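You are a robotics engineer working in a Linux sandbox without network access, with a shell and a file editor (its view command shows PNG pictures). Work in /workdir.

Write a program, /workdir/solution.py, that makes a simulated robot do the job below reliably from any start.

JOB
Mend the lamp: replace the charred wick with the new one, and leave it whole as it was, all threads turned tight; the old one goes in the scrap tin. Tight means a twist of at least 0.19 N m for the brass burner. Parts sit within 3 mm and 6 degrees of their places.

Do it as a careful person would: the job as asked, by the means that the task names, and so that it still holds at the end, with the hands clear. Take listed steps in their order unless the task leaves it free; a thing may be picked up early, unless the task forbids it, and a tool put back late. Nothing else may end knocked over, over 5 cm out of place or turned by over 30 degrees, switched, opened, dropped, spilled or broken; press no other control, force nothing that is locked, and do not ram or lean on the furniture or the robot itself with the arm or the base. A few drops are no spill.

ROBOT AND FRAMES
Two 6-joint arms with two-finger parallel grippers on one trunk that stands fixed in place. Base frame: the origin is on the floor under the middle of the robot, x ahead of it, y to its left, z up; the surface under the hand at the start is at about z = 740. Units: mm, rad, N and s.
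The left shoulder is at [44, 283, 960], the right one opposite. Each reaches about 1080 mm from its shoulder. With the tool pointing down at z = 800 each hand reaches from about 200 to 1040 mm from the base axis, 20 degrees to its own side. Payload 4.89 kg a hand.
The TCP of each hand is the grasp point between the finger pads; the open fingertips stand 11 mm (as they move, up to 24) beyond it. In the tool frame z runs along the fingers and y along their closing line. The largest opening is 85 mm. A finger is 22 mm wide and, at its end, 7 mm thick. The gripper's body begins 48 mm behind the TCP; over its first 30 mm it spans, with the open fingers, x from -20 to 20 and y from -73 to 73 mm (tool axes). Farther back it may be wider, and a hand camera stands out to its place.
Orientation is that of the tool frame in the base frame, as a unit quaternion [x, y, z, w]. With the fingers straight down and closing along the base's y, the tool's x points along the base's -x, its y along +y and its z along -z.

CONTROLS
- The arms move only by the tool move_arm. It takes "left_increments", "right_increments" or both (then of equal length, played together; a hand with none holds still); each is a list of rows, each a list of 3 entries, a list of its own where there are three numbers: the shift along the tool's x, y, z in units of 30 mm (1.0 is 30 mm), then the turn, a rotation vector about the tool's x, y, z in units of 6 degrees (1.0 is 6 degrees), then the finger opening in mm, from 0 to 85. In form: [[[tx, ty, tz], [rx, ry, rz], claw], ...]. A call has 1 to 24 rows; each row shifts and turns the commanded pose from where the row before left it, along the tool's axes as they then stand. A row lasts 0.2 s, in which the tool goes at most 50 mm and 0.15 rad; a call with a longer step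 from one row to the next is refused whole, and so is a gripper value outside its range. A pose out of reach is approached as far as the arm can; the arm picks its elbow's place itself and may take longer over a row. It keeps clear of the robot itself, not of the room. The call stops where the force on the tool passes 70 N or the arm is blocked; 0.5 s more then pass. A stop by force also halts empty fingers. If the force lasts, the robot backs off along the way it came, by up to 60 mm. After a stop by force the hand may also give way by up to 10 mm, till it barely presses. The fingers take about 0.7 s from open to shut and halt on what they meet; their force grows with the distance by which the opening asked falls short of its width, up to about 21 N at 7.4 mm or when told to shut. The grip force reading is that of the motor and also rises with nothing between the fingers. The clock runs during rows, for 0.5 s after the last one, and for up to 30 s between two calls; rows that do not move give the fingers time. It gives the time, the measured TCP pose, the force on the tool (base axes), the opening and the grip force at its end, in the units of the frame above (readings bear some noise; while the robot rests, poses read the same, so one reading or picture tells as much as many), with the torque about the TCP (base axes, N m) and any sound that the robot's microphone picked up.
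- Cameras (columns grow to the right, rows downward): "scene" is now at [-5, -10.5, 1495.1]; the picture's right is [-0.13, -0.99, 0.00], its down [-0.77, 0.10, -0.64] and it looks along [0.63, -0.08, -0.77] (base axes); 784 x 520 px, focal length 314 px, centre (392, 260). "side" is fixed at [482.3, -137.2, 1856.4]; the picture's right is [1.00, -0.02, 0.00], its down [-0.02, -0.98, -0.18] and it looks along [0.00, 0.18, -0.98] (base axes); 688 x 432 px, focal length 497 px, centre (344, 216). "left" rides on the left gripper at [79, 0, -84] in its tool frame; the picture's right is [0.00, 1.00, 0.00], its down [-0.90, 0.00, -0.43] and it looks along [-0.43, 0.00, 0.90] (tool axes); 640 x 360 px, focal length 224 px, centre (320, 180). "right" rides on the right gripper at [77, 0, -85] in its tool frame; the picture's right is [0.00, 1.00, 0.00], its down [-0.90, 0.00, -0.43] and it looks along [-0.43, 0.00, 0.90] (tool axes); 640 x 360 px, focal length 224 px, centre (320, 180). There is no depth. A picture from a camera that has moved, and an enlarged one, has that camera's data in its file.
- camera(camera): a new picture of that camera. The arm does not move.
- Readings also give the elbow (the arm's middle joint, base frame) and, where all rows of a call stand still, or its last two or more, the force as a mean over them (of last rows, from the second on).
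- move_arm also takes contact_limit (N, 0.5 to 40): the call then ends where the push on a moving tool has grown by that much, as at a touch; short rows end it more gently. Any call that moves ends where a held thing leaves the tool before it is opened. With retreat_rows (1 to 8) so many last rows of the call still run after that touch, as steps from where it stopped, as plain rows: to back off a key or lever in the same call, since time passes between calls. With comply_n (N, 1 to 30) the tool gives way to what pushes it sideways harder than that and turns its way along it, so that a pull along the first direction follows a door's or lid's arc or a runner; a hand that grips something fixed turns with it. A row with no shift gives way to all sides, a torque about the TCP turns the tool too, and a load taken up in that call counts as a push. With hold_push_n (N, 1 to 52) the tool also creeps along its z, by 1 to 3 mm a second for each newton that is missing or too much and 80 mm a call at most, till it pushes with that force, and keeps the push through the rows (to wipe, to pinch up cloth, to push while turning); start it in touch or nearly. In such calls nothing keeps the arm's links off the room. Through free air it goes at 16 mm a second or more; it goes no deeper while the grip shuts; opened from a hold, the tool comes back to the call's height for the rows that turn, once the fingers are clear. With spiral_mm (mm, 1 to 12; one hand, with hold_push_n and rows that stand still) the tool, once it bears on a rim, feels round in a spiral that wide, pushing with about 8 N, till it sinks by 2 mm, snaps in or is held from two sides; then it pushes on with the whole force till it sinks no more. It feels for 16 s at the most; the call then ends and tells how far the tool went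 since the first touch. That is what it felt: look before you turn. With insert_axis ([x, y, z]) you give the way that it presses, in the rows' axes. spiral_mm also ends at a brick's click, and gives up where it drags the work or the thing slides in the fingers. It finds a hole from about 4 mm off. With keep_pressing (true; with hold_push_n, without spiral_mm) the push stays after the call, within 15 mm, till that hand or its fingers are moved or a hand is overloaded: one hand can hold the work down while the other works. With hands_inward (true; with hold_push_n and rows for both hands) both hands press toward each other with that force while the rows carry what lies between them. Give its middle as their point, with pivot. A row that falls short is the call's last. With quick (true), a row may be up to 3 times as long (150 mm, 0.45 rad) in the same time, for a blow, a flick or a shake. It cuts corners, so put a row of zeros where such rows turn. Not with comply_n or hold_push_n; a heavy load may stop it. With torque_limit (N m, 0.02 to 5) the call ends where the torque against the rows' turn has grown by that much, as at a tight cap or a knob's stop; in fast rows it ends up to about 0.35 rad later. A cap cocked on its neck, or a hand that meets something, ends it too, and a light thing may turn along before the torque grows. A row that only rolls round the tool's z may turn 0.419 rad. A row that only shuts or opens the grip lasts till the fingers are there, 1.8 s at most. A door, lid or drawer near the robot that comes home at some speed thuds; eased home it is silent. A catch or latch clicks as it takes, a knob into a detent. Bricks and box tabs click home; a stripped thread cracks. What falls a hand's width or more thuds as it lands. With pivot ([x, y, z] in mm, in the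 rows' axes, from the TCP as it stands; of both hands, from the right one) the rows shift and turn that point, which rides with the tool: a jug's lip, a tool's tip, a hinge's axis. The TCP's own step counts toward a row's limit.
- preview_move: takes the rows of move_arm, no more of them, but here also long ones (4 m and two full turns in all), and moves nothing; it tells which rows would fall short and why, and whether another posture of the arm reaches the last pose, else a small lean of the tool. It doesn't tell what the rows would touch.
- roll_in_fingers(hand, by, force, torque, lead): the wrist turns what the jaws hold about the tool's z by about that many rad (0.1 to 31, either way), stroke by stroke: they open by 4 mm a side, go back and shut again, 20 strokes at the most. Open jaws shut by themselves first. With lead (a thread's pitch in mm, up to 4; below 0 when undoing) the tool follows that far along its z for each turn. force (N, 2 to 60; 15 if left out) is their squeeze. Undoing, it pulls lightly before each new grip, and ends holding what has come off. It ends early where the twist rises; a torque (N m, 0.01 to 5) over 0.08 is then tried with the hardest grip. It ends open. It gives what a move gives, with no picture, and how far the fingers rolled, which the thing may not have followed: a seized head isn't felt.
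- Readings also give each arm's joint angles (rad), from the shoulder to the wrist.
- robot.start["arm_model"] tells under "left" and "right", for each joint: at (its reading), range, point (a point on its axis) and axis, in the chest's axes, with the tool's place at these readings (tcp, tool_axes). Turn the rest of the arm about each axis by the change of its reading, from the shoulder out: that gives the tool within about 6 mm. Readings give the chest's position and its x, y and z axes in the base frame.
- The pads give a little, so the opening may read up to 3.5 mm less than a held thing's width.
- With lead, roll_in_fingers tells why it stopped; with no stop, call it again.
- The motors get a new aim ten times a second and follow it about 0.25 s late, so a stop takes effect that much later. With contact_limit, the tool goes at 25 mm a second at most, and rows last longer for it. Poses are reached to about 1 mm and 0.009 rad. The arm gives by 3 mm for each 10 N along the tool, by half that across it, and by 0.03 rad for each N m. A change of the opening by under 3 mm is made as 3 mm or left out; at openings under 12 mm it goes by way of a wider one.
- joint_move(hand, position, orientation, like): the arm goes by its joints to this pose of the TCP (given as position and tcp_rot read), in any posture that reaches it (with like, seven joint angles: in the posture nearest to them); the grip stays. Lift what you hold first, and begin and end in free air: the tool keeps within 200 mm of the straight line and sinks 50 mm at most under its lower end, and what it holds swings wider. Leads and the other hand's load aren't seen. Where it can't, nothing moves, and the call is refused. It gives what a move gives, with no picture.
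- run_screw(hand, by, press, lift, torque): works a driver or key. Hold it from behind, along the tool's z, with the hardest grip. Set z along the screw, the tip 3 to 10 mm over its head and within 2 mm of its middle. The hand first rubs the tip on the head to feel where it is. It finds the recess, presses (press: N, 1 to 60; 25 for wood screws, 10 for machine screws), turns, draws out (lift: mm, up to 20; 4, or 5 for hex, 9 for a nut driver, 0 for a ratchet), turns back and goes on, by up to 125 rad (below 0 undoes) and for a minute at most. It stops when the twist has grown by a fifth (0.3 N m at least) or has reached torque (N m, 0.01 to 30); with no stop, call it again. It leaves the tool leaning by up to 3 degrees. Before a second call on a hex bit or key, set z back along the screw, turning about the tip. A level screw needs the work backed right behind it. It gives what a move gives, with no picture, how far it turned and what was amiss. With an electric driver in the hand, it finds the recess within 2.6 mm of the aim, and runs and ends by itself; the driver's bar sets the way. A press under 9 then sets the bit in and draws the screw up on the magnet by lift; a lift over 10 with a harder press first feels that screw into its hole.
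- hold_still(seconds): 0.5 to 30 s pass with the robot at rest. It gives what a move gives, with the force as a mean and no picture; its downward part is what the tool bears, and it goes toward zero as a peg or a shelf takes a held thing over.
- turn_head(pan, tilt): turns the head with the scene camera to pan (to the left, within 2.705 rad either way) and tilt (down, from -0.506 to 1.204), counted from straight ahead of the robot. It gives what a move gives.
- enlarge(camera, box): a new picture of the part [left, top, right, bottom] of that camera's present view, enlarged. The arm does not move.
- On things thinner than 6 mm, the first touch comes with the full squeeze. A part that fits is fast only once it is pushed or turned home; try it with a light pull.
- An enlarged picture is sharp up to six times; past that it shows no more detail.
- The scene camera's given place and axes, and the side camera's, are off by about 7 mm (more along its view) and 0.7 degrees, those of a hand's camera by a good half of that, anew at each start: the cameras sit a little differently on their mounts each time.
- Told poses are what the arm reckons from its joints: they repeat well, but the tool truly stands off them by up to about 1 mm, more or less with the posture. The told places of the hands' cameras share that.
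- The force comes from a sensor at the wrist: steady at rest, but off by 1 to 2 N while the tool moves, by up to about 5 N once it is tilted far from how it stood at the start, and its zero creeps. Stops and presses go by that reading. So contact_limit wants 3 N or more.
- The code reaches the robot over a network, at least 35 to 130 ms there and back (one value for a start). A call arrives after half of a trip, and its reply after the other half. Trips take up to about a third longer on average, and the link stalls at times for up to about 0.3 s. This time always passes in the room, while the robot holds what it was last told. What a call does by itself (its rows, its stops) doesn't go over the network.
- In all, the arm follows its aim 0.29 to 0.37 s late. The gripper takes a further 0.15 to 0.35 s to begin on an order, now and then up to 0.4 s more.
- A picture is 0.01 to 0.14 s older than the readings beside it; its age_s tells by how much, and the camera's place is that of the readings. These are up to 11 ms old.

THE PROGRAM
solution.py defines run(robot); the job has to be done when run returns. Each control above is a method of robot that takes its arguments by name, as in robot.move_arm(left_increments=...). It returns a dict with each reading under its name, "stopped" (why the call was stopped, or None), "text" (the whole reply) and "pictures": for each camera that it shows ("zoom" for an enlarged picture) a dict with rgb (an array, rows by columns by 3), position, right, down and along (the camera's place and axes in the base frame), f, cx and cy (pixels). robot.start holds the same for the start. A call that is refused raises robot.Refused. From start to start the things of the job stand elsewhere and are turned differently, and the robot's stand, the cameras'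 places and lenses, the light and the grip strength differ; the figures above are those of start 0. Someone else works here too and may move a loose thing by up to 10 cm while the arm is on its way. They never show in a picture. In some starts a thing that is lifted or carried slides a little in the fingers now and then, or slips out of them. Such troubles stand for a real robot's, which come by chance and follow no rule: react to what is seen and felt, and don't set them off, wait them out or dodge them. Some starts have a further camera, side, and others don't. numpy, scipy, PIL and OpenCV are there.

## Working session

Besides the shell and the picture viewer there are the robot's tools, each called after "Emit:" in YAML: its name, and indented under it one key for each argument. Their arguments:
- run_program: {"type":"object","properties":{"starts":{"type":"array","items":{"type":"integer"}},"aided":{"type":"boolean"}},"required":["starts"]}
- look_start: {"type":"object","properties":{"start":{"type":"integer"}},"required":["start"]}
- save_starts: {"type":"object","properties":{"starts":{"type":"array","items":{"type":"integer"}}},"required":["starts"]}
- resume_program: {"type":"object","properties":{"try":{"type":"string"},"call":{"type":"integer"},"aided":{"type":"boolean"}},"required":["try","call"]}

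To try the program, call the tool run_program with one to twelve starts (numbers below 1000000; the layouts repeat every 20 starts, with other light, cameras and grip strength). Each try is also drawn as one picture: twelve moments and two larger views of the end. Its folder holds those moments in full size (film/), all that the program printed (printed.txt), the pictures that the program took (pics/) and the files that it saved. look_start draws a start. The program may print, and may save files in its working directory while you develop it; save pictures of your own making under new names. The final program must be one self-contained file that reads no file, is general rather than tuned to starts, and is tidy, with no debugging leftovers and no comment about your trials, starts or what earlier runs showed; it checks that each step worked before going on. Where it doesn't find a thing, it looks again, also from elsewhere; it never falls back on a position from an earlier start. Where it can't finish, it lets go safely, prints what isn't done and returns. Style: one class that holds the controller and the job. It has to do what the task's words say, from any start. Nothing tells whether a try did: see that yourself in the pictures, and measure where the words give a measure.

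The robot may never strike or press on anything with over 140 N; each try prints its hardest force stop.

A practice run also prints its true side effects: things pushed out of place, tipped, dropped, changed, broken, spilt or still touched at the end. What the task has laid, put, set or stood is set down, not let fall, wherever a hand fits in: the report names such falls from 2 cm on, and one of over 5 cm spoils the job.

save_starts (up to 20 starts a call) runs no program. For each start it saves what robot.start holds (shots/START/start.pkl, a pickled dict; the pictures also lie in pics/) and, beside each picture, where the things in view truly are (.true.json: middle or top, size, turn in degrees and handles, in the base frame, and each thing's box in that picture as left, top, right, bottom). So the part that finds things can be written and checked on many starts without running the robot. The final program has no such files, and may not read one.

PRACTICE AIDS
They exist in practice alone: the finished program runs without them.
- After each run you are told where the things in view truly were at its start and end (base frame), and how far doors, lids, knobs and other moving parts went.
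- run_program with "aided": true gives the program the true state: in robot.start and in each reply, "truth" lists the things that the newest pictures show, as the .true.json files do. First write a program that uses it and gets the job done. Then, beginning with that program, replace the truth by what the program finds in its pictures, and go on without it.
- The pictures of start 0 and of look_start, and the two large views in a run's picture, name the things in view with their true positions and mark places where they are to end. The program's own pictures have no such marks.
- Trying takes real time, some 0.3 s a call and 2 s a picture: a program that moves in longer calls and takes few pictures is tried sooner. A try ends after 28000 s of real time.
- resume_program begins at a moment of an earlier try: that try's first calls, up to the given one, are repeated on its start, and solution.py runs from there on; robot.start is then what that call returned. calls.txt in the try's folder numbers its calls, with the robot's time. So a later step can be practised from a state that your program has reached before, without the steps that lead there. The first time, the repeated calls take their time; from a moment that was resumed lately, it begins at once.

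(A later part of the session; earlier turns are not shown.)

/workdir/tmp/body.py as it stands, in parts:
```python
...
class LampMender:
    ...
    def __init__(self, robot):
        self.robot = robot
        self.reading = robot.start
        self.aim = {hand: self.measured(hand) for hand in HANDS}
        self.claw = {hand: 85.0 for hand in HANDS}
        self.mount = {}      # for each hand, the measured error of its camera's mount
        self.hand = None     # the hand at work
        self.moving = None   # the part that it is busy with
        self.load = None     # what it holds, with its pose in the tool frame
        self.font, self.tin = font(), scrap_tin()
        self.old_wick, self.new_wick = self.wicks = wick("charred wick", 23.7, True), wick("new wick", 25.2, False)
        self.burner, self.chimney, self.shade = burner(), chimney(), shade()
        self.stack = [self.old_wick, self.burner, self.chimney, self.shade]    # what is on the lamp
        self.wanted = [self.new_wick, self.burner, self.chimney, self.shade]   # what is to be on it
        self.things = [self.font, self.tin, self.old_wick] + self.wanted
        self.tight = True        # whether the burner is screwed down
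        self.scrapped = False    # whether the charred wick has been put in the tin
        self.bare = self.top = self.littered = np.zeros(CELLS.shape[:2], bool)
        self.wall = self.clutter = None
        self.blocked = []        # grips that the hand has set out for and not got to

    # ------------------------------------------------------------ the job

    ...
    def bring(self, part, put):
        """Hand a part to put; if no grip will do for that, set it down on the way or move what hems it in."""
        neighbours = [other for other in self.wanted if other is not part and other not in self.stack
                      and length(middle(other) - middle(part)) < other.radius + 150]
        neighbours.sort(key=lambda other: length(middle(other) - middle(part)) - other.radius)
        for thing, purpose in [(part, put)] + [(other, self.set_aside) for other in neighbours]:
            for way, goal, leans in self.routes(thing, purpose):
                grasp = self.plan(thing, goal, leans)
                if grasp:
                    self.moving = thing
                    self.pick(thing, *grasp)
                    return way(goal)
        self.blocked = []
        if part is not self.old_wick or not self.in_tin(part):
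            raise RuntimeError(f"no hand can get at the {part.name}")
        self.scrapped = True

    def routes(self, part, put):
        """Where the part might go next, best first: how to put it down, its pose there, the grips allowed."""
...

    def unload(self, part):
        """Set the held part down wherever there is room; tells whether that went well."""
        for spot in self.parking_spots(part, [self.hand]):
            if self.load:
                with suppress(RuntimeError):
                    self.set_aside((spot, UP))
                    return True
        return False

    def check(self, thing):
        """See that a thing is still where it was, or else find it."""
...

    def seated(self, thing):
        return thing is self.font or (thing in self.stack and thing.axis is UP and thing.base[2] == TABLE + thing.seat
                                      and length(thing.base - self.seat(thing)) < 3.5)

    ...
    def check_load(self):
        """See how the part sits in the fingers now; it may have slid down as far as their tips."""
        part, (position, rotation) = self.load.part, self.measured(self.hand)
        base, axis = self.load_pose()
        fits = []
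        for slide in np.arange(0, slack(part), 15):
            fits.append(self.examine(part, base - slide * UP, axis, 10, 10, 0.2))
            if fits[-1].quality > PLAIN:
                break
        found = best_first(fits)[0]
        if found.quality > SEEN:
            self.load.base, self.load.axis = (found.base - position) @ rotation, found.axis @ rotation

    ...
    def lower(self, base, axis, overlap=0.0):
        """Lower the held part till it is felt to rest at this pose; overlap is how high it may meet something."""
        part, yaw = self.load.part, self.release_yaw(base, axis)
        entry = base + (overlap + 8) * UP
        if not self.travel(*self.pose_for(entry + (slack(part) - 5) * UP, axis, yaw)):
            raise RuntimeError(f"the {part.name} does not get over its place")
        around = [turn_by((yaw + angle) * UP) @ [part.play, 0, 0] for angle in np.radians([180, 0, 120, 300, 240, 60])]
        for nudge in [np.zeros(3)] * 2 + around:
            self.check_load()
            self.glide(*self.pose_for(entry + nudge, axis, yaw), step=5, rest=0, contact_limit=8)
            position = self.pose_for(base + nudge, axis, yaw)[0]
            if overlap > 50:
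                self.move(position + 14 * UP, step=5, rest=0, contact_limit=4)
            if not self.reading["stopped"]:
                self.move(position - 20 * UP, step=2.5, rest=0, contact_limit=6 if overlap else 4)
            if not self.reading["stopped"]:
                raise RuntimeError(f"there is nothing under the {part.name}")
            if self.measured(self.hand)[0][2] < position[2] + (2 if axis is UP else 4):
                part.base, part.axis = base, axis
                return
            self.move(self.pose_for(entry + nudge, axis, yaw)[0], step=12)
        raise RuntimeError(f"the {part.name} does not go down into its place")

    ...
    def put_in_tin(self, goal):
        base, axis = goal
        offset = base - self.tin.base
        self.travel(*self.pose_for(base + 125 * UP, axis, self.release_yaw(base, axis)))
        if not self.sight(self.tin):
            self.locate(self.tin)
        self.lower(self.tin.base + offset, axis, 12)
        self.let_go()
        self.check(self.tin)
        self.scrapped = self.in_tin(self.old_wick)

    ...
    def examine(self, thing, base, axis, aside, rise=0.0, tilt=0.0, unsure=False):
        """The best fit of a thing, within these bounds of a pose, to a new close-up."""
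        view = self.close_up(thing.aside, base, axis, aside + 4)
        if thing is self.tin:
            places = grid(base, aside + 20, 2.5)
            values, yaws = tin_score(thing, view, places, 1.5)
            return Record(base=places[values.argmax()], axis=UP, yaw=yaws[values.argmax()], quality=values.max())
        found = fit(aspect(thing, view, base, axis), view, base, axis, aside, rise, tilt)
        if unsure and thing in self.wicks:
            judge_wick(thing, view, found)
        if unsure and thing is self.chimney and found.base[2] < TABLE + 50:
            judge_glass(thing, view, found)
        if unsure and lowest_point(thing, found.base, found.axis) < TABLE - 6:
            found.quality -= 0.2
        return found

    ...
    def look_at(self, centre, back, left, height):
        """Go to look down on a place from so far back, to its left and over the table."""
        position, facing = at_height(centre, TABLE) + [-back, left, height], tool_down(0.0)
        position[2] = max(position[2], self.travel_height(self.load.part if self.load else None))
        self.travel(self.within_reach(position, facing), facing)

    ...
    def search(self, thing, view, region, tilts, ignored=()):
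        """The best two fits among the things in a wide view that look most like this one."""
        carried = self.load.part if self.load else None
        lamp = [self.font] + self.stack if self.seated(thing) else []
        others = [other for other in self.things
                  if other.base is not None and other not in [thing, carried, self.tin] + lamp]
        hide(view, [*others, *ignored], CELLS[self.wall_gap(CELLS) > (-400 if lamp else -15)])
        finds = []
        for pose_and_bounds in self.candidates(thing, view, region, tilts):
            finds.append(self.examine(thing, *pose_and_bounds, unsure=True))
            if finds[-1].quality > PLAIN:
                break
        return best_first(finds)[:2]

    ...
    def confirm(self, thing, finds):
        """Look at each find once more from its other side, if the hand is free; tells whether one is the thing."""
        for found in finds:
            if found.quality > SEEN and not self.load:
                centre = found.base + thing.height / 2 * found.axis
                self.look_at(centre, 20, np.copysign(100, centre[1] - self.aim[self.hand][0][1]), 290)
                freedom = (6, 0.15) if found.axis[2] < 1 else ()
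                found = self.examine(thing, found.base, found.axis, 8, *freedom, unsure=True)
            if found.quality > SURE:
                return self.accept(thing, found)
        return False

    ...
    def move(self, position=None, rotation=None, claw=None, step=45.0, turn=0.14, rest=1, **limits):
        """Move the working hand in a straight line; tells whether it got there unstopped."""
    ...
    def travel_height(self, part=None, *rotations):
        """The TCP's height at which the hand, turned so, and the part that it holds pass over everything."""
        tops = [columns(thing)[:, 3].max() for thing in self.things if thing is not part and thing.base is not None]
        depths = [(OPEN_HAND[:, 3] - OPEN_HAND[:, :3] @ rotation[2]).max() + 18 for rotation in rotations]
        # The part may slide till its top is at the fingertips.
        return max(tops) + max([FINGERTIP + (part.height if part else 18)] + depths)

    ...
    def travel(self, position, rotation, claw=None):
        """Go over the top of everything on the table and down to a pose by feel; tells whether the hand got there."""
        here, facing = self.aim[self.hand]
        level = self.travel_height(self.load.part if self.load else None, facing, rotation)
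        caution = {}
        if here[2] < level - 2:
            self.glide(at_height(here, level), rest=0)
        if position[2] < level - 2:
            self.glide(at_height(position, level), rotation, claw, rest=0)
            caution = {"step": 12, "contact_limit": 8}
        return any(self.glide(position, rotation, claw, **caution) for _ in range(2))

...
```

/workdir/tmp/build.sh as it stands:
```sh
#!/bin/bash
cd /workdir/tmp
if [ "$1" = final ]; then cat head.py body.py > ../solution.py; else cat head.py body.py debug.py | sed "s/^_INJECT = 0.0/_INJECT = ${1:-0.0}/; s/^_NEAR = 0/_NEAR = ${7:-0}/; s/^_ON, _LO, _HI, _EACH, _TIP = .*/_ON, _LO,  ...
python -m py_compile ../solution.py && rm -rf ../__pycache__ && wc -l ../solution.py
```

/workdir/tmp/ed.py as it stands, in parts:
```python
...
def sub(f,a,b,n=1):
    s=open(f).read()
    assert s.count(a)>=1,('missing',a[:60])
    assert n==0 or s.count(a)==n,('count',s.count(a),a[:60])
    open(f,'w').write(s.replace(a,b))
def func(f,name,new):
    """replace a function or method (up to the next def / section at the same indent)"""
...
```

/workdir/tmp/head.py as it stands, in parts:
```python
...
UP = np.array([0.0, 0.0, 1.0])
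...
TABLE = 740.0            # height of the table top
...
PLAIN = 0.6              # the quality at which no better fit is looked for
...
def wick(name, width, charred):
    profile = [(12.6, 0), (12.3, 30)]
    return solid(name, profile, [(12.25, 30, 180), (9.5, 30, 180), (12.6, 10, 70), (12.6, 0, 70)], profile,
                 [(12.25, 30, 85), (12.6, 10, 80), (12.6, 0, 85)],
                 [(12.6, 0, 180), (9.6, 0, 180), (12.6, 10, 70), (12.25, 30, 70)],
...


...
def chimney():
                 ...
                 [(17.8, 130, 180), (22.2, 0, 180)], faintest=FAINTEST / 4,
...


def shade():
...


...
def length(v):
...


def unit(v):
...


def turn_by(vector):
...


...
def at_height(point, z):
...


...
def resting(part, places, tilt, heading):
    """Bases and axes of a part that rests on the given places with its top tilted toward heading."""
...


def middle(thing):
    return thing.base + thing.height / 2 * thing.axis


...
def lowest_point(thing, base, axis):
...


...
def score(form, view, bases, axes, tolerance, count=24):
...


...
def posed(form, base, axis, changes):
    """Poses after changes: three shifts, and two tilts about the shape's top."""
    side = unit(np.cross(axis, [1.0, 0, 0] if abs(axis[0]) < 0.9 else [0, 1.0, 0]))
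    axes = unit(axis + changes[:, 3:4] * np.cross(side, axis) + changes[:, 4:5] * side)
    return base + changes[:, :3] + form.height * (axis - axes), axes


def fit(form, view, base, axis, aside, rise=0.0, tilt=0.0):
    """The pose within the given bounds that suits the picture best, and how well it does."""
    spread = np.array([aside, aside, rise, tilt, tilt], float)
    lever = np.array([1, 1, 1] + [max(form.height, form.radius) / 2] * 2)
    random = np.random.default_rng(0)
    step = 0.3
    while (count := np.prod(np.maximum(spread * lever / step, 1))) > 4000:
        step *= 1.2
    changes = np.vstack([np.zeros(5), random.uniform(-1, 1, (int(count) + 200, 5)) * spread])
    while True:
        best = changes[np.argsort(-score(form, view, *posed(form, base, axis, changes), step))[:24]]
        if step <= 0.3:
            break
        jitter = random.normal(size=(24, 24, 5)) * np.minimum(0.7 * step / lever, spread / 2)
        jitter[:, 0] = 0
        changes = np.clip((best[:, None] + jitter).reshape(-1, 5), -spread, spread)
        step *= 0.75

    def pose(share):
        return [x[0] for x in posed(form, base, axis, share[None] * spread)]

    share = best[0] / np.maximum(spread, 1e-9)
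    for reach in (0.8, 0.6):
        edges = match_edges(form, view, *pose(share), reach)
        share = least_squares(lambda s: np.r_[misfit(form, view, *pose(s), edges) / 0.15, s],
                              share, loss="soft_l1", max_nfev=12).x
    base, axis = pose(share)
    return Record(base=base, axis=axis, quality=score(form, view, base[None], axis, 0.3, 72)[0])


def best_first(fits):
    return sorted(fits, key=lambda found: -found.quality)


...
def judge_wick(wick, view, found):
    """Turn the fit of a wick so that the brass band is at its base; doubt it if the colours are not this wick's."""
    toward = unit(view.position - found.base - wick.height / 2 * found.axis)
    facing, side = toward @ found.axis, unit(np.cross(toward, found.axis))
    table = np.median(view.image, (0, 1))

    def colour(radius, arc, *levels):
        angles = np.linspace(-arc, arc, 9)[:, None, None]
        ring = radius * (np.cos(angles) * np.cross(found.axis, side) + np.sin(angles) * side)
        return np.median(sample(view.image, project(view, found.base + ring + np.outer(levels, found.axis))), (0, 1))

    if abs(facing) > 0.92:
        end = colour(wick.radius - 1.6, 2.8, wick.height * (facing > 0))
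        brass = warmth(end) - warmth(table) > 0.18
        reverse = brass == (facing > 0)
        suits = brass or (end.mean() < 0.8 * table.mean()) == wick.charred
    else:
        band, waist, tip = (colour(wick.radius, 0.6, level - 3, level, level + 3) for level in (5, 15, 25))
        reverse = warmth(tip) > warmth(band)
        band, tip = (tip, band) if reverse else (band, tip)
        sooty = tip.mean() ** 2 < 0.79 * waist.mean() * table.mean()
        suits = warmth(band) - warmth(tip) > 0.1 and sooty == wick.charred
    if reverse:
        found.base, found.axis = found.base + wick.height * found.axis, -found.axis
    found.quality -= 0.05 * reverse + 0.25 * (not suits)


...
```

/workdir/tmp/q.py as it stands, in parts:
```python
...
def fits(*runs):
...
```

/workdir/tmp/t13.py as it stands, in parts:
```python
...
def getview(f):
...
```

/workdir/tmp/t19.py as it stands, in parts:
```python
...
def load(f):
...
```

View /workdir/tmp/m.png

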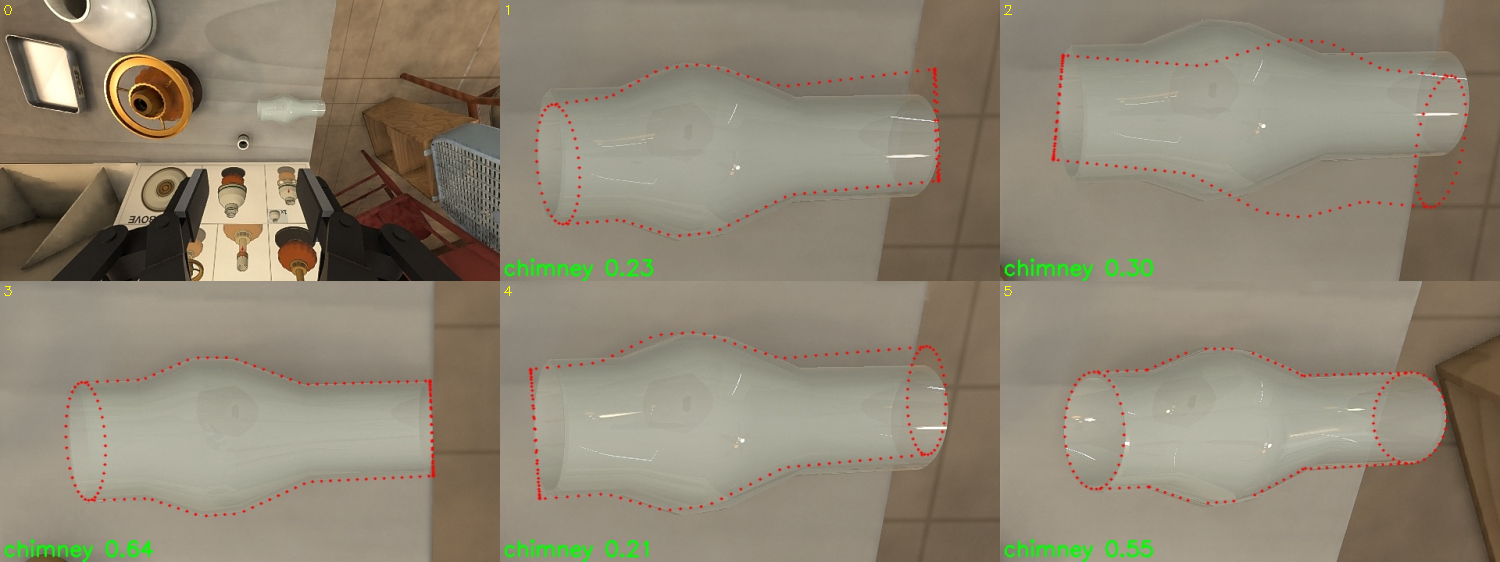

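```bash
cd /workdir/tmp; cp head.py head_034.py; cp body.py body_034.py; cat ed.py; cat t13.py | head -30; cat q.py
```

```text
import re
def sub(f,a,b,n=1):
    s=open(f).read()
    assert s.count(a)>=1,('missing',a[:60])
    assert n==0 or s.count(a)==n,('count',s.count(a),a[:60])
    open(f,'w').write(s.replace(a,b))
def func(f,name,new):
    """replace a function or method (up to the next def / section at the same indent)"""
    s=open(f).read()
    m=re.search(r'^( *)def '+name+r'\(',s,re.M); ind=m[1]
    e=re.search(r'\n\n+(?='+ind+r'(def |# ---|class )|\S)' if ind else r'\n\n\n',s[m.start():])
    end=m.start()+e.start() if e else len(s)
    if new.strip(): s=s[:m.start()]+new.strip('\n')+s[end:]
    else: s=s[:m.start()]+s[m.start()+e.end():]
    open(f,'w').write(s)
from q import *
from head import *
import collections,os
def getview(f):
    z=[z for z in sorted(glob.glob(f['dir']+'/pics/*.png')) if '/000_' not in z][f['pic']-1]
    v=make_view(loadpic(z),np.zeros(6)); v.position,v.axes=f['position'],f['axes']; v.file=z; assert length(v.told[0]-v.position)<15; return v
if __name__=='__main__':
    G=collections.defaultdict(list)
    for f in fits('017','018','019'):
        if 'wick' not in f['name'] or f['held'] or f['by'] in('let_go',): continue
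        if f['q']<0.3: continue
        v=getview(f)
        if v is None: continue
        b,a=f['found']['base'],f['found']['axis']
        toward=unit(v.position-b); side=unit(np.cross(toward,a)); out=np.cross(a,side)
        def col(l0,l1,r=12.5):
            P=np.array([b+r*(np.cos(t)*out+np.sin(t)*side)+l*a for l in np.linspace(l0,l1,5) for t in (-.6,-.3,0,.3,.6)])
            return np.median(sample(v.image,project(v,P)),0)
        c=[col(2,8),col(12,18),col(22,28)]
        if warmth(c[2])>warmth(c[0]): c=c[::-1]
        L=[np.log(x.mean()) for x in c]; bg=np.log(np.median(v.image))
        ang=np.degrees(np.arccos(abs(toward@a)))
        G[f['name'] if f['ok'] else 'junk',0 if ang<13 else 13 if ang<25 else 25 if ang<45 else 45].append([warmth(c[0])-warmth(c[2]),2*L[2]-L[1]-bg])
    for k in sorted(G): print(k,len(G[k]),*[np.round(np.percentile(x,[0,50,100]),2) for x in np.array(G[k]).T])
from util import *
import collections
def fits(*runs):
    out=[]
    for r in runs:
        for d in sorted(glob.glob('/workdir/runs/%s_*'%r)):
            zs=sorted(glob.glob(d+'/pics/*.png')); zs=[z for z in zs if '/000_' not in z]
            F=pk(d+'/fits.pkl')
            for f in F:
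                f['dir']=d; H={'new wick':30,'charred wick':30,'burner':49,'chimney':130,'shade':105,'font':115,'tin':22}[f['name']]
                c=f['found']['base']+H/2*f['found']['axis']; f['c']=c
                f['err']=np.linalg.norm(c-f['truth']['centre']) if f['truth'] else 999
                f['tilt']=np.degrees(np.arccos(np.clip(f['found']['axis'][2],-1,1))); f['q']=f['found']['quality']
                f['ok']=f['err']<7 and (abs(f['tilt']-f['truth']['tilt'])<10 or 'wick' in f['name'])
                out.append(f)
    return out
if __name__=='__main__':
    G=collections.defaultdict(list)
    for f in fits(*sys.argv[1:]): G[f['name'],'lying' if f['tilt']>40 else 'up',f['by']=='search',f['ok']].append(f['q'])
    for k in sorted(G): print(k,len(G[k]),np.round(np.percentile(G[k],[0,10,50,90,100]),2))
```

```bash
cd /workdir/tmp; python - <<'E'
from ed import *
sub('head.py','''def best_first(fits):''','''def fit_lying(thing, view, found, ground):
    """Fit a fallen thing again, lying on the ground, since one view tells its distance and slant poorly."""
    tilt = min(thing.tilts[thing.tilts > 1.5], key=lambda tilt: abs(np.cos(tilt) - found.axis[2]))
    base, axis = resting(thing, ground * UP, tilt, np.arctan2(found.axis[1], found.axis[0]))
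    ray = found.base + thing.height / 2 * found.axis - view.position
    place = view.position + ray * (base + thing.height / 2 * axis - view.position)[2] / ray[2]
    return fit(thing.aside, view, base + at_height(place, 0), axis, 5, 1, 0.05)


def best_first(fits):''')
E
cat > t30.py <<'E'
from t13 import *
from multiprocessing import Pool
TH={'chimney':chimney(),'shade':shade(),'new wick':wick('new wick',25,False),'charred wick':wick('charred wick',24,True)}
def one(f):
    th=TH[f['name']]
    try: v=getview(f)
    except Exception as e: return None
    fo=Record(**f['found'])
    q0=score(th.aside,v,fo.base[None],fo.axis,0.3,72)[0]
    g=fit_lying(th,v,fo,TABLE)
    e=g.base+th.height/2*g.axis-f['truth']['centre']
    return f['name'].split()[-1],f['dir'][-14:],f['pic'],f['by'],q0,g.quality,f['err'],length(e),f['tilt'],f['truth']['tilt'],f['truth']['centre'][2],lowest_point(th,fo.base,fo.axis)-740
if __name__=='__main__':
    F=[f for f in fits('026','028','029','030','031','034') if f['name'] in TH and f['truth'] and not f['held'] and abs(f['found']['axis'][2])<0.6 and lowest_point(TH[f['name']],f['found']['base'],f['found']['axis'])<765]
    print(len(F))
    R=[r for r in Pool(8).map(one,F) if r]
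    pickle.dump(R,open('t30.pkl','wb'))
E
nproc; time python t30.py; python - <<'E'
import pickle,numpy as np
R=pickle.load(open('/workdir/tmp/t30.pkl','rb'))
for n in('chimney','shade','wick'):
    for near in(1,0):
        A=np.array([r[4:8] for r in R if r[0]==n and (min(r[6],r[7])<15)==near])
        if len(A): print(n,near,len(A),'q0',np.percentile(A[:,0],[10,50,90,100]).round(2),'q1',np.percentile(A[:,1],[10,50,90,100]).round(2),'e0',np.percentile(A[:,2],[50,90]).round(1),'e1',np.percentile(A[:,3],[50,90]).round(1),'dq',np.percentile(A[:,1]-A[:,0],[0,10,50,90]).round(2))
E
```

```text
2Traceback (most recent call last):
  File "/workdir/tmp/t30.py", line 14, in <module>
    F=[f for f in fits('026','028','029','030','031','034') if f['name'] in TH and f['truth'] and not f['held'] and abs(f['found']['axis'][2])<0.6 and lowest_point(TH[f['name']],f['found']['base'],f['found']['axis'])<765]
                  ~~~~^^^^^^^^^^^^^^^^^^^^^^^^^^^^^^^^^^^^^
  File "/workdir/tmp/q.py", line 8, in fits
    F=pk(d+'/fits.pkl')
  File "/workdir/tmp/util.py", line 35, in pk
    def pk(f): return pickle.load(open(f,'rb'))
                                  ~~~~^^^^^^^^
FileNotFoundError: [Errno 2] No such file or directory: '/workdir/runs/029_start23/fits.pkl'

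real	0m0.971s
user	0m0.885s
sys	0m0.098s
Traceback (most recent call last):
  File "<stdin>", line 2, in <module>
FileNotFoundError: [Errno 2] No such file or directory: '/workdir/tmp/t30.pkl'
```

```bash
cd /workdir/tmp; sed -i "s|            F=pk(d+'/fits.pkl')|            F=pk(d+'/fits.pkl') if os.path.exists(d+'/fits.pkl') else []|; s|^import collections|import collections,os|" q.py; sed -i 's/Pool(8)/Pool(2)/' t30.py; time python t30.py; cat > t31.py <<'E'
import pickle,numpy as np
R=pickle.load(open('/workdir/tmp/t30.pkl','rb'))
for n in('chimney','shade','wick'):
    for near in(1,0):
        A=np.array([r[4:8] for r in R if r[0]==n and (min(r[6],r[7])<15)==near])
        if len(A): print(n,near,len(A),'q0',np.percentile(A[:,0],[10,50,90,100]).round(2),'q1',np.percentile(A[:,1],[10,50,90,100]).round(2),'e0',np.percentile(A[:,2],[50,90]).round(1),'e1',np.percentile(A[:,3],[50,90]).round(1),'dq',np.percentile(A[:,1]-A[:,0],[0,10,50,90]).round(2))
E
python t31.py
```

```text
213
chimney 1 63 q0 [0.2  0.4  0.58 0.63] q1 [0.16 0.43 0.59 0.63] e0 [ 8.2 21.1] e1 [ 2.5 10.5] dq [-0.17 -0.11 -0.    0.07]
chimney 0 47 q0 [0.13 0.28 0.36 0.4 ] q1 [0.11 0.17 0.28 0.36] e0 [ 95.3 473.2] e1 [ 97.5 514.7] dq [-0.27 -0.18 -0.06  0.01]
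shade 1 5 q0 [0.51 0.66 0.71 0.73] q1 [0.56 0.66 0.71 0.73] e0 [1.9 2.7] e1 [1.8 2.4] dq [-0.   -0.    0.    0.05]
shade 0 50 q0 [0.14 0.23 0.37 0.45] q1 [0.1  0.19 0.3  0.4 ] e0 [61284.2 61344.3] e1 [61286.1 61330. ] dq [-0.3  -0.14 -0.02  0.02]
wick 1 46 q0 [0.48 0.59 0.74 0.8 ] q1 [0.45 0.59 0.74 0.8 ] e0 [1.6 2.7] e1 [1.5 3.5] dq [-0.15 -0.   -0.    0.01]
wick 0 2 q0 [0.29 0.3  0.3  0.3 ] q1 [0.28 0.28 0.28 0.28] e0 [230.9 232.5] e1 [230.1 232. ] dq [-0.02 -0.02 -0.02 -0.01]
real	0m28.849s
user	0m52.749s
sys	0m3.069s
```

```bash
cd /workdir/tmp; python - <<'E'
import pickle,numpy as np
R=pickle.load(open('/workdir/tmp/t30.pkl','rb'))
for r in R:
    if r[0]=='chimney' and min(r[6],r[7])<15 and r[3]!='search' or (r[0]=='wick' and r[7]>3): print(r[0][:2],r[1][-9:],r[2],r[3],*[round(float(x),2) for x in r[4:6]],*[round(float(x)) for x in r[6:]])
E
```

```text
ch 6_start47 43 confirm 0.56 0.56 2 2 95 98 766 -1
ch 6_start47 45 sight 0.61 0.61 1 1 98 98 766 -2
ch 6_start47 46 sight 0.45 0.45 1 1 98 98 766 -2
ch 6_start47 47 sight 0.46 0.47 1 2 98 98 766 -2
ch 6_start49 80 confirm 0.5 0.5 1 1 98 98 766 -3
ch 6_start49 93 confirm 0.47 0.46 3 2 97 98 766 -5
ch 6_start49 120 confirm 0.52 0.52 1 1 98 98 766 -3
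ch 6_start49 133 confirm 0.44 0.43 3 1 97 98 766 -5
ch _start142 32 confirm 0.37 0.48 10 2 92 98 766 3
ch _start142 37 sight 0.36 0.39 8 5 100 98 766 4
ch _start142 38 sight 0.17 0.18 16 4 108 98 766 -1
ch _start142 39 sight 0.09 0.06 26 11 117 98 766 -6
ch _start142 42 confirm 0.58 0.58 2 2 97 98 766 -4
ch _start142 47 sight 0.61 0.59 1 1 96 98 766 -2
ch _start142 48 sight 0.5 0.5 6 2 97 98 766 -8
ch _start142 49 sight 0.49 0.35 12 4 97 98 766 -13
ch 4_start61 41 confirm 0.29 0.32 5 2 86 98 766 -10
ch 4_start61 48 confirm 0.43 0.45 13 5 95 98 766 -14
ch 4_start61 49 confirm 0.22 0.15 20 13 70 98 766 -10
ch 4_start61 63 confirm 0.23 0.24 11 10 97 98 766 1
ch 4_start61 85 confirm 0.28 0.33 4 2 85 98 766 -8
ch 4_start61 86 confirm 0.32 0.22 10 7 87 98 766 -12
ch 4_start61 93 confirm 0.39 0.43 14 4 95 98 766 -16
ch 4_start61 94 confirm 0.2 0.22 13 6 74 98 766 -2
ch 4_start61 109 confirm 0.18 0.23 16 11 107 98 766 1
ch 4_start61 130 confirm 0.29 0.3 4 2 87 98 766 -6
ch 4_start61 137 confirm 0.37 0.42 9 5 95 98 766 -11
ch 4_start61 138 confirm 0.21 0.14 18 13 70 98 766 -17
ch 4_start61 152 confirm 0.2 0.22 18 10 104 98 766 7
wi 4_start65 45 search 0.56 0.59 4 4 91 90 752 -4
wi 4_start65 46 search 0.59 0.59 4 4 89 90 752 -5
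wi 4_start65 48 search 0.29 0.28 233 233 99 90 752 2
wi 4_start65 49 search 0.3 0.28 229 228 100 90 752 3
wi 4_start65 81 let_go 0.13 0.18 9 10 95 90 756 2
wi 4_start65 96 confirm 0.66 0.66 3 3 91 90 756 1
wi 4_start65 120 sight 0.5 0.39 1 11 91 90 756 3
wi 4_start65 121 sight 0.55 0.39 1 12 91 90 756 3
```

```bash
cd /workdir/tmp; python - <<'E'
from ed import *
sub('head.py','''    """Poses after changes: three shifts, and two tilts about the shape's top."""
    side = unit(np.cross(axis, [1.0, 0, 0] if abs(axis[0]) < 0.9 else [0, 1.0, 0]))
    axes = unit(axis + changes[:, 3:4] * np.cross(side, axis) + changes[:, 4:5] * side)
''','''    """Poses after changes: three shifts, then a swing to the side and a nod about the shape's top."""
    side = unit(np.cross(UP, axis) + [1e-7, 0, 0])
    axes = unit(axis + changes[:, 3:4] * side + changes[:, 4:5] * np.cross(side, axis))
''')
sub('head.py','''def fit(form, view, base, axis, aside, rise=0.0, tilt=0.0):''','''def fit(form, view, base, axis, aside, rise=0.0, tilt=0.0, swing=0.0):''')
sub('head.py','''[aside, aside, rise, tilt, tilt]''','''[aside, aside, rise, max(tilt, swing), tilt]''')
sub('head.py','''axis, 5, 1, 0.05)''','''axis, 12, 1.5, 0.02, 0.2)''')
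E
python t30.py; python t31.py; cat > t32.py <<'E'
import pickle,numpy as np
R=pickle.load(open('/workdir/tmp/t30.pkl','rb'))
for r in R:
    if r[0]=='chimney' and min(r[6],r[7])<15 and r[3]!='search' and r[6]>3: print(r[0][:2],r[1][-9:],r[2],r[3],*[round(float(x),2) for x in r[4:6]],*[round(float(x)) for x in r[6:]])
E
python t32.py
```

```text
213
chimney 1 62 q0 [0.21 0.4  0.58 0.63] q1 [0.21 0.49 0.59 0.63] e0 [ 8.1 19.5] e1 [2.  8.9] dq [-0.12 -0.03  0.    0.21]
chimney 0 48 q0 [0.11 0.27 0.36 0.4 ] q1 [0.13 0.19 0.29 0.36] e0 [ 94.  470.7] e1 [ 97.  508.4] dq [-0.21 -0.15 -0.03  0.03]
shade 1 5 q0 [0.51 0.66 0.71 0.73] q1 [0.56 0.66 0.71 0.73] e0 [1.9 2.7] e1 [1.8 2.5] dq [-0.   -0.   -0.    0.05]
shade 0 50 q0 [0.14 0.23 0.37 0.45] q1 [0.11 0.18 0.28 0.35] e0 [61284.2 61344.3] e1 [61283.8 61331.1] dq [-0.31 -0.17 -0.03  0.01]
wick 1 46 q0 [0.48 0.59 0.74 0.8 ] q1 [0.45 0.59 0.74 0.8 ] e0 [1.6 2.7] e1 [1.5 3.6] dq [-0.16 -0.   -0.    0.01]
wick 0 2 q0 [0.29 0.3  0.3  0.3 ] q1 [0.28 0.28 0.28 0.28] e0 [230.9 232.5] e1 [224.5 227.3] dq [-0.03 -0.03 -0.02 -0.01]
ch _start142 32 confirm 0.37 0.58 10 2 92 98 766 3
ch _start142 37 sight 0.36 0.51 8 1 100 98 766 4
ch _start142 38 sight 0.17 0.21 16 9 108 98 766 -1
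ch _start142 48 sight 0.5 0.51 6 1 97 98 766 -8
ch _start142 49 sight 0.49 0.44 12 3 97 98 766 -13
ch 4_start61 41 confirm 0.29 0.53 5 2 86 98 766 -10
ch 4_start61 48 confirm 0.43 0.49 13 1 95 98 766 -14
ch 4_start61 49 confirm 0.22 0.21 20 9 70 98 766 -10
ch 4_start61 63 confirm 0.23 0.53 11 1 97 98 766 1
ch 4_start61 85 confirm 0.28 0.53 4 2 85 98 766 -8
ch 4_start61 86 confirm 0.32 0.2 10 5 87 98 766 -12
ch 4_start61 93 confirm 0.39 0.55 14 2 95 98 766 -16
ch 4_start61 94 confirm 0.2 0.26 13 8 74 98 766 -2
ch 4_start61 109 confirm 0.18 0.54 16 2 107 98 766 1
ch 4_start61 130 confirm 0.29 0.55 4 2 87 98 766 -6
ch 4_start61 137 confirm 0.37 0.54 9 2 95 98 766 -11
ch 4_start61 138 confirm 0.21 0.17 18 10 70 98 766 -17
ch 4_start61 152 confirm 0.2 0.52 18 0 104 98 766 7
```

```bash
cd /workdir/tmp; python - <<'E'
from ed import *
sub('head.py','''def middle(thing):
    return thing.base + thing.height / 2 * thing.axis
''','''def middle(thing, pose=None):
    """The middle of a thing, where it is or at another pose."""
    pose = pose or thing
    return pose.base + thing.height / 2 * pose.axis
''')
sub('head.py','''    ray = found.base + thing.height / 2 * found.axis - view.position
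''','''    ray = middle(thing, found) - view.position
''')
sub('head.py','''unit(view.position - found.base - wick.height / 2 * found.axis)''','''unit(view.position - middle(wick, found))''')
sub('body.py','''centre = found.base + thing.height / 2 * found.axis''','''centre = middle(thing, found)''')
func('body.py','in_tin','''
    def in_tin(self, point):
        offset = (point - self.tin.base) @ turn_by(self.tin.yaw * UP)
        return bool((np.abs(offset) < [*self.tin.half - 8, 26]).all())
''')
sub('body.py','not self.in_tin(part):','not self.in_tin(middle(part)):')
sub('body.py','self.in_tin(self.old_wick)','self.in_tin(middle(self.old_wick))')
sub('body.py','''        if unsure and thing in self.wicks:
            judge_wick''','''        if thing is not self.carried() and abs(found.axis[2]) < 0.55 and middle(thing, found)[2] < TABLE + 90:
            ground = TABLE + self.tin.floor * self.in_tin(middle(thing, found))
            lying = fit_lying(thing, view, found, ground)
            found = lying if lying.quality > found.quality - 0.08 else found
        if unsure and thing in self.wicks:
            judge_wick''')
sub('body.py','''    def seated(self, thing):''','''    def carried(self):
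        return self.load.part if self.load else None

    def seated(self, thing):''')
sub('body.py','self.travel_height(self.load.part if self.load else None))','self.travel_height(self.carried()))')
sub('body.py','self.travel_height(self.load.part if self.load else None, facing, rotation)','self.travel_height(self.carried(), facing, rotation)')
sub('body.py','''        carried = self.load.part if self.load else None
''','')
sub('body.py','[thing, carried, self.tin]','[thing, self.carried(), self.tin]')
sub('body.py','''            fits.append(self.examine(part, base - slide * UP, axis, 10, 10, 0.2))
            if fits[-1].quality > PLAIN:
                break
        found = best_first(fits)[0]
''','''            fits.append(self.examine(part, base - slide * UP, axis, 10, 10, 0.2))
            if fits[-1].quality > PLAIN:
                break
        found = max(fits, key=lambda found: found.quality - 0.003 * abs(found.base[2] - base[2]))
''')
sub('body.py','''self.move(position - 20 * UP, step=2.5,''','''self.move(position - (20 if overlap else 45) * UP, step=2.5,''')
func('body.py','unload','''
    def unload(self, part):
        """Set the held part down wherever there is room; tells whether that went well."""
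        for put, goal, _ in self.routes(part, self.set_aside):
            if self.load:
                with suppress(RuntimeError):
                    put(goal)
                    return True
        return False
''')
sub('body.py','''        neighbours = [other for other in self.wanted if other is not part and other not in self.stack
''','''        neighbours = [other for other in self.wanted if other not in [part] + self.stack + self.cleared
''')
sub('body.py','''                    self.moving = thing
''','''                    self.moving, self.cleared = thing, [] if thing is part else self.cleared + [thing]
''')
sub('body.py','''        self.blocked = []        # grips that the hand has set out for and not got to
''','''        self.blocked = []        # grips that the hand has set out for and not got to
        self.cleared = []        # parts that have been moved to make room for the next one
''')
E
grep -n "Record(\|in \[" body.py | head -20; python - <<'E'
from types import SimpleNamespace as R
import numpy as np
a=R(name='a',p=np.zeros(3)); b=R(name='b',p=np.zeros(3)); print(a in [b], a==b, bool(a))
E
```

```text
92:        neighbours = [other for other in self.wanted if other not in [part] + self.stack + self.cleared
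95:        for thing, purpose in [(part, put)] + [(other, self.set_aside) for other in neighbours]:
158:        for thing in [self.tin] + self.wanted:
211:            for part in [self.font] + self.stack:
255:        self.load = Record(part=part, lean=lean, base=(part.base - position) @ rotation, axis=part.axis @ rotation)
298:        for nudge in [np.zeros(3)] * 2 + around:
350:        highest = max(thing.base[2] + thing.height for thing in [self.font] + self.stack)
473:            return Record(base=places[values.argmax()], axis=UP, yaw=yaws[values.argmax()], quality=values.max())
507:                for part in [self.font] + self.stack:
522:        part = [thing for thing in [self.font] + self.stack if self.seated(thing)][-1]
568:            ignored = [self.tin] * (count < 3 and thing not in [self.tin, *self.wicks])
578:                  if other.base is not None and other not in [thing, self.carried(), self.tin] + lamp]
638:        self.wall = Record(yaw=yaws[best], normal=normals[best], depth=depths[:, best].max())
False False True
```

```bash
cd /workdir/tmp; ./build.sh 0.35 "" 20 220 1 0 0
```

```text
1553 ../solution.py
```

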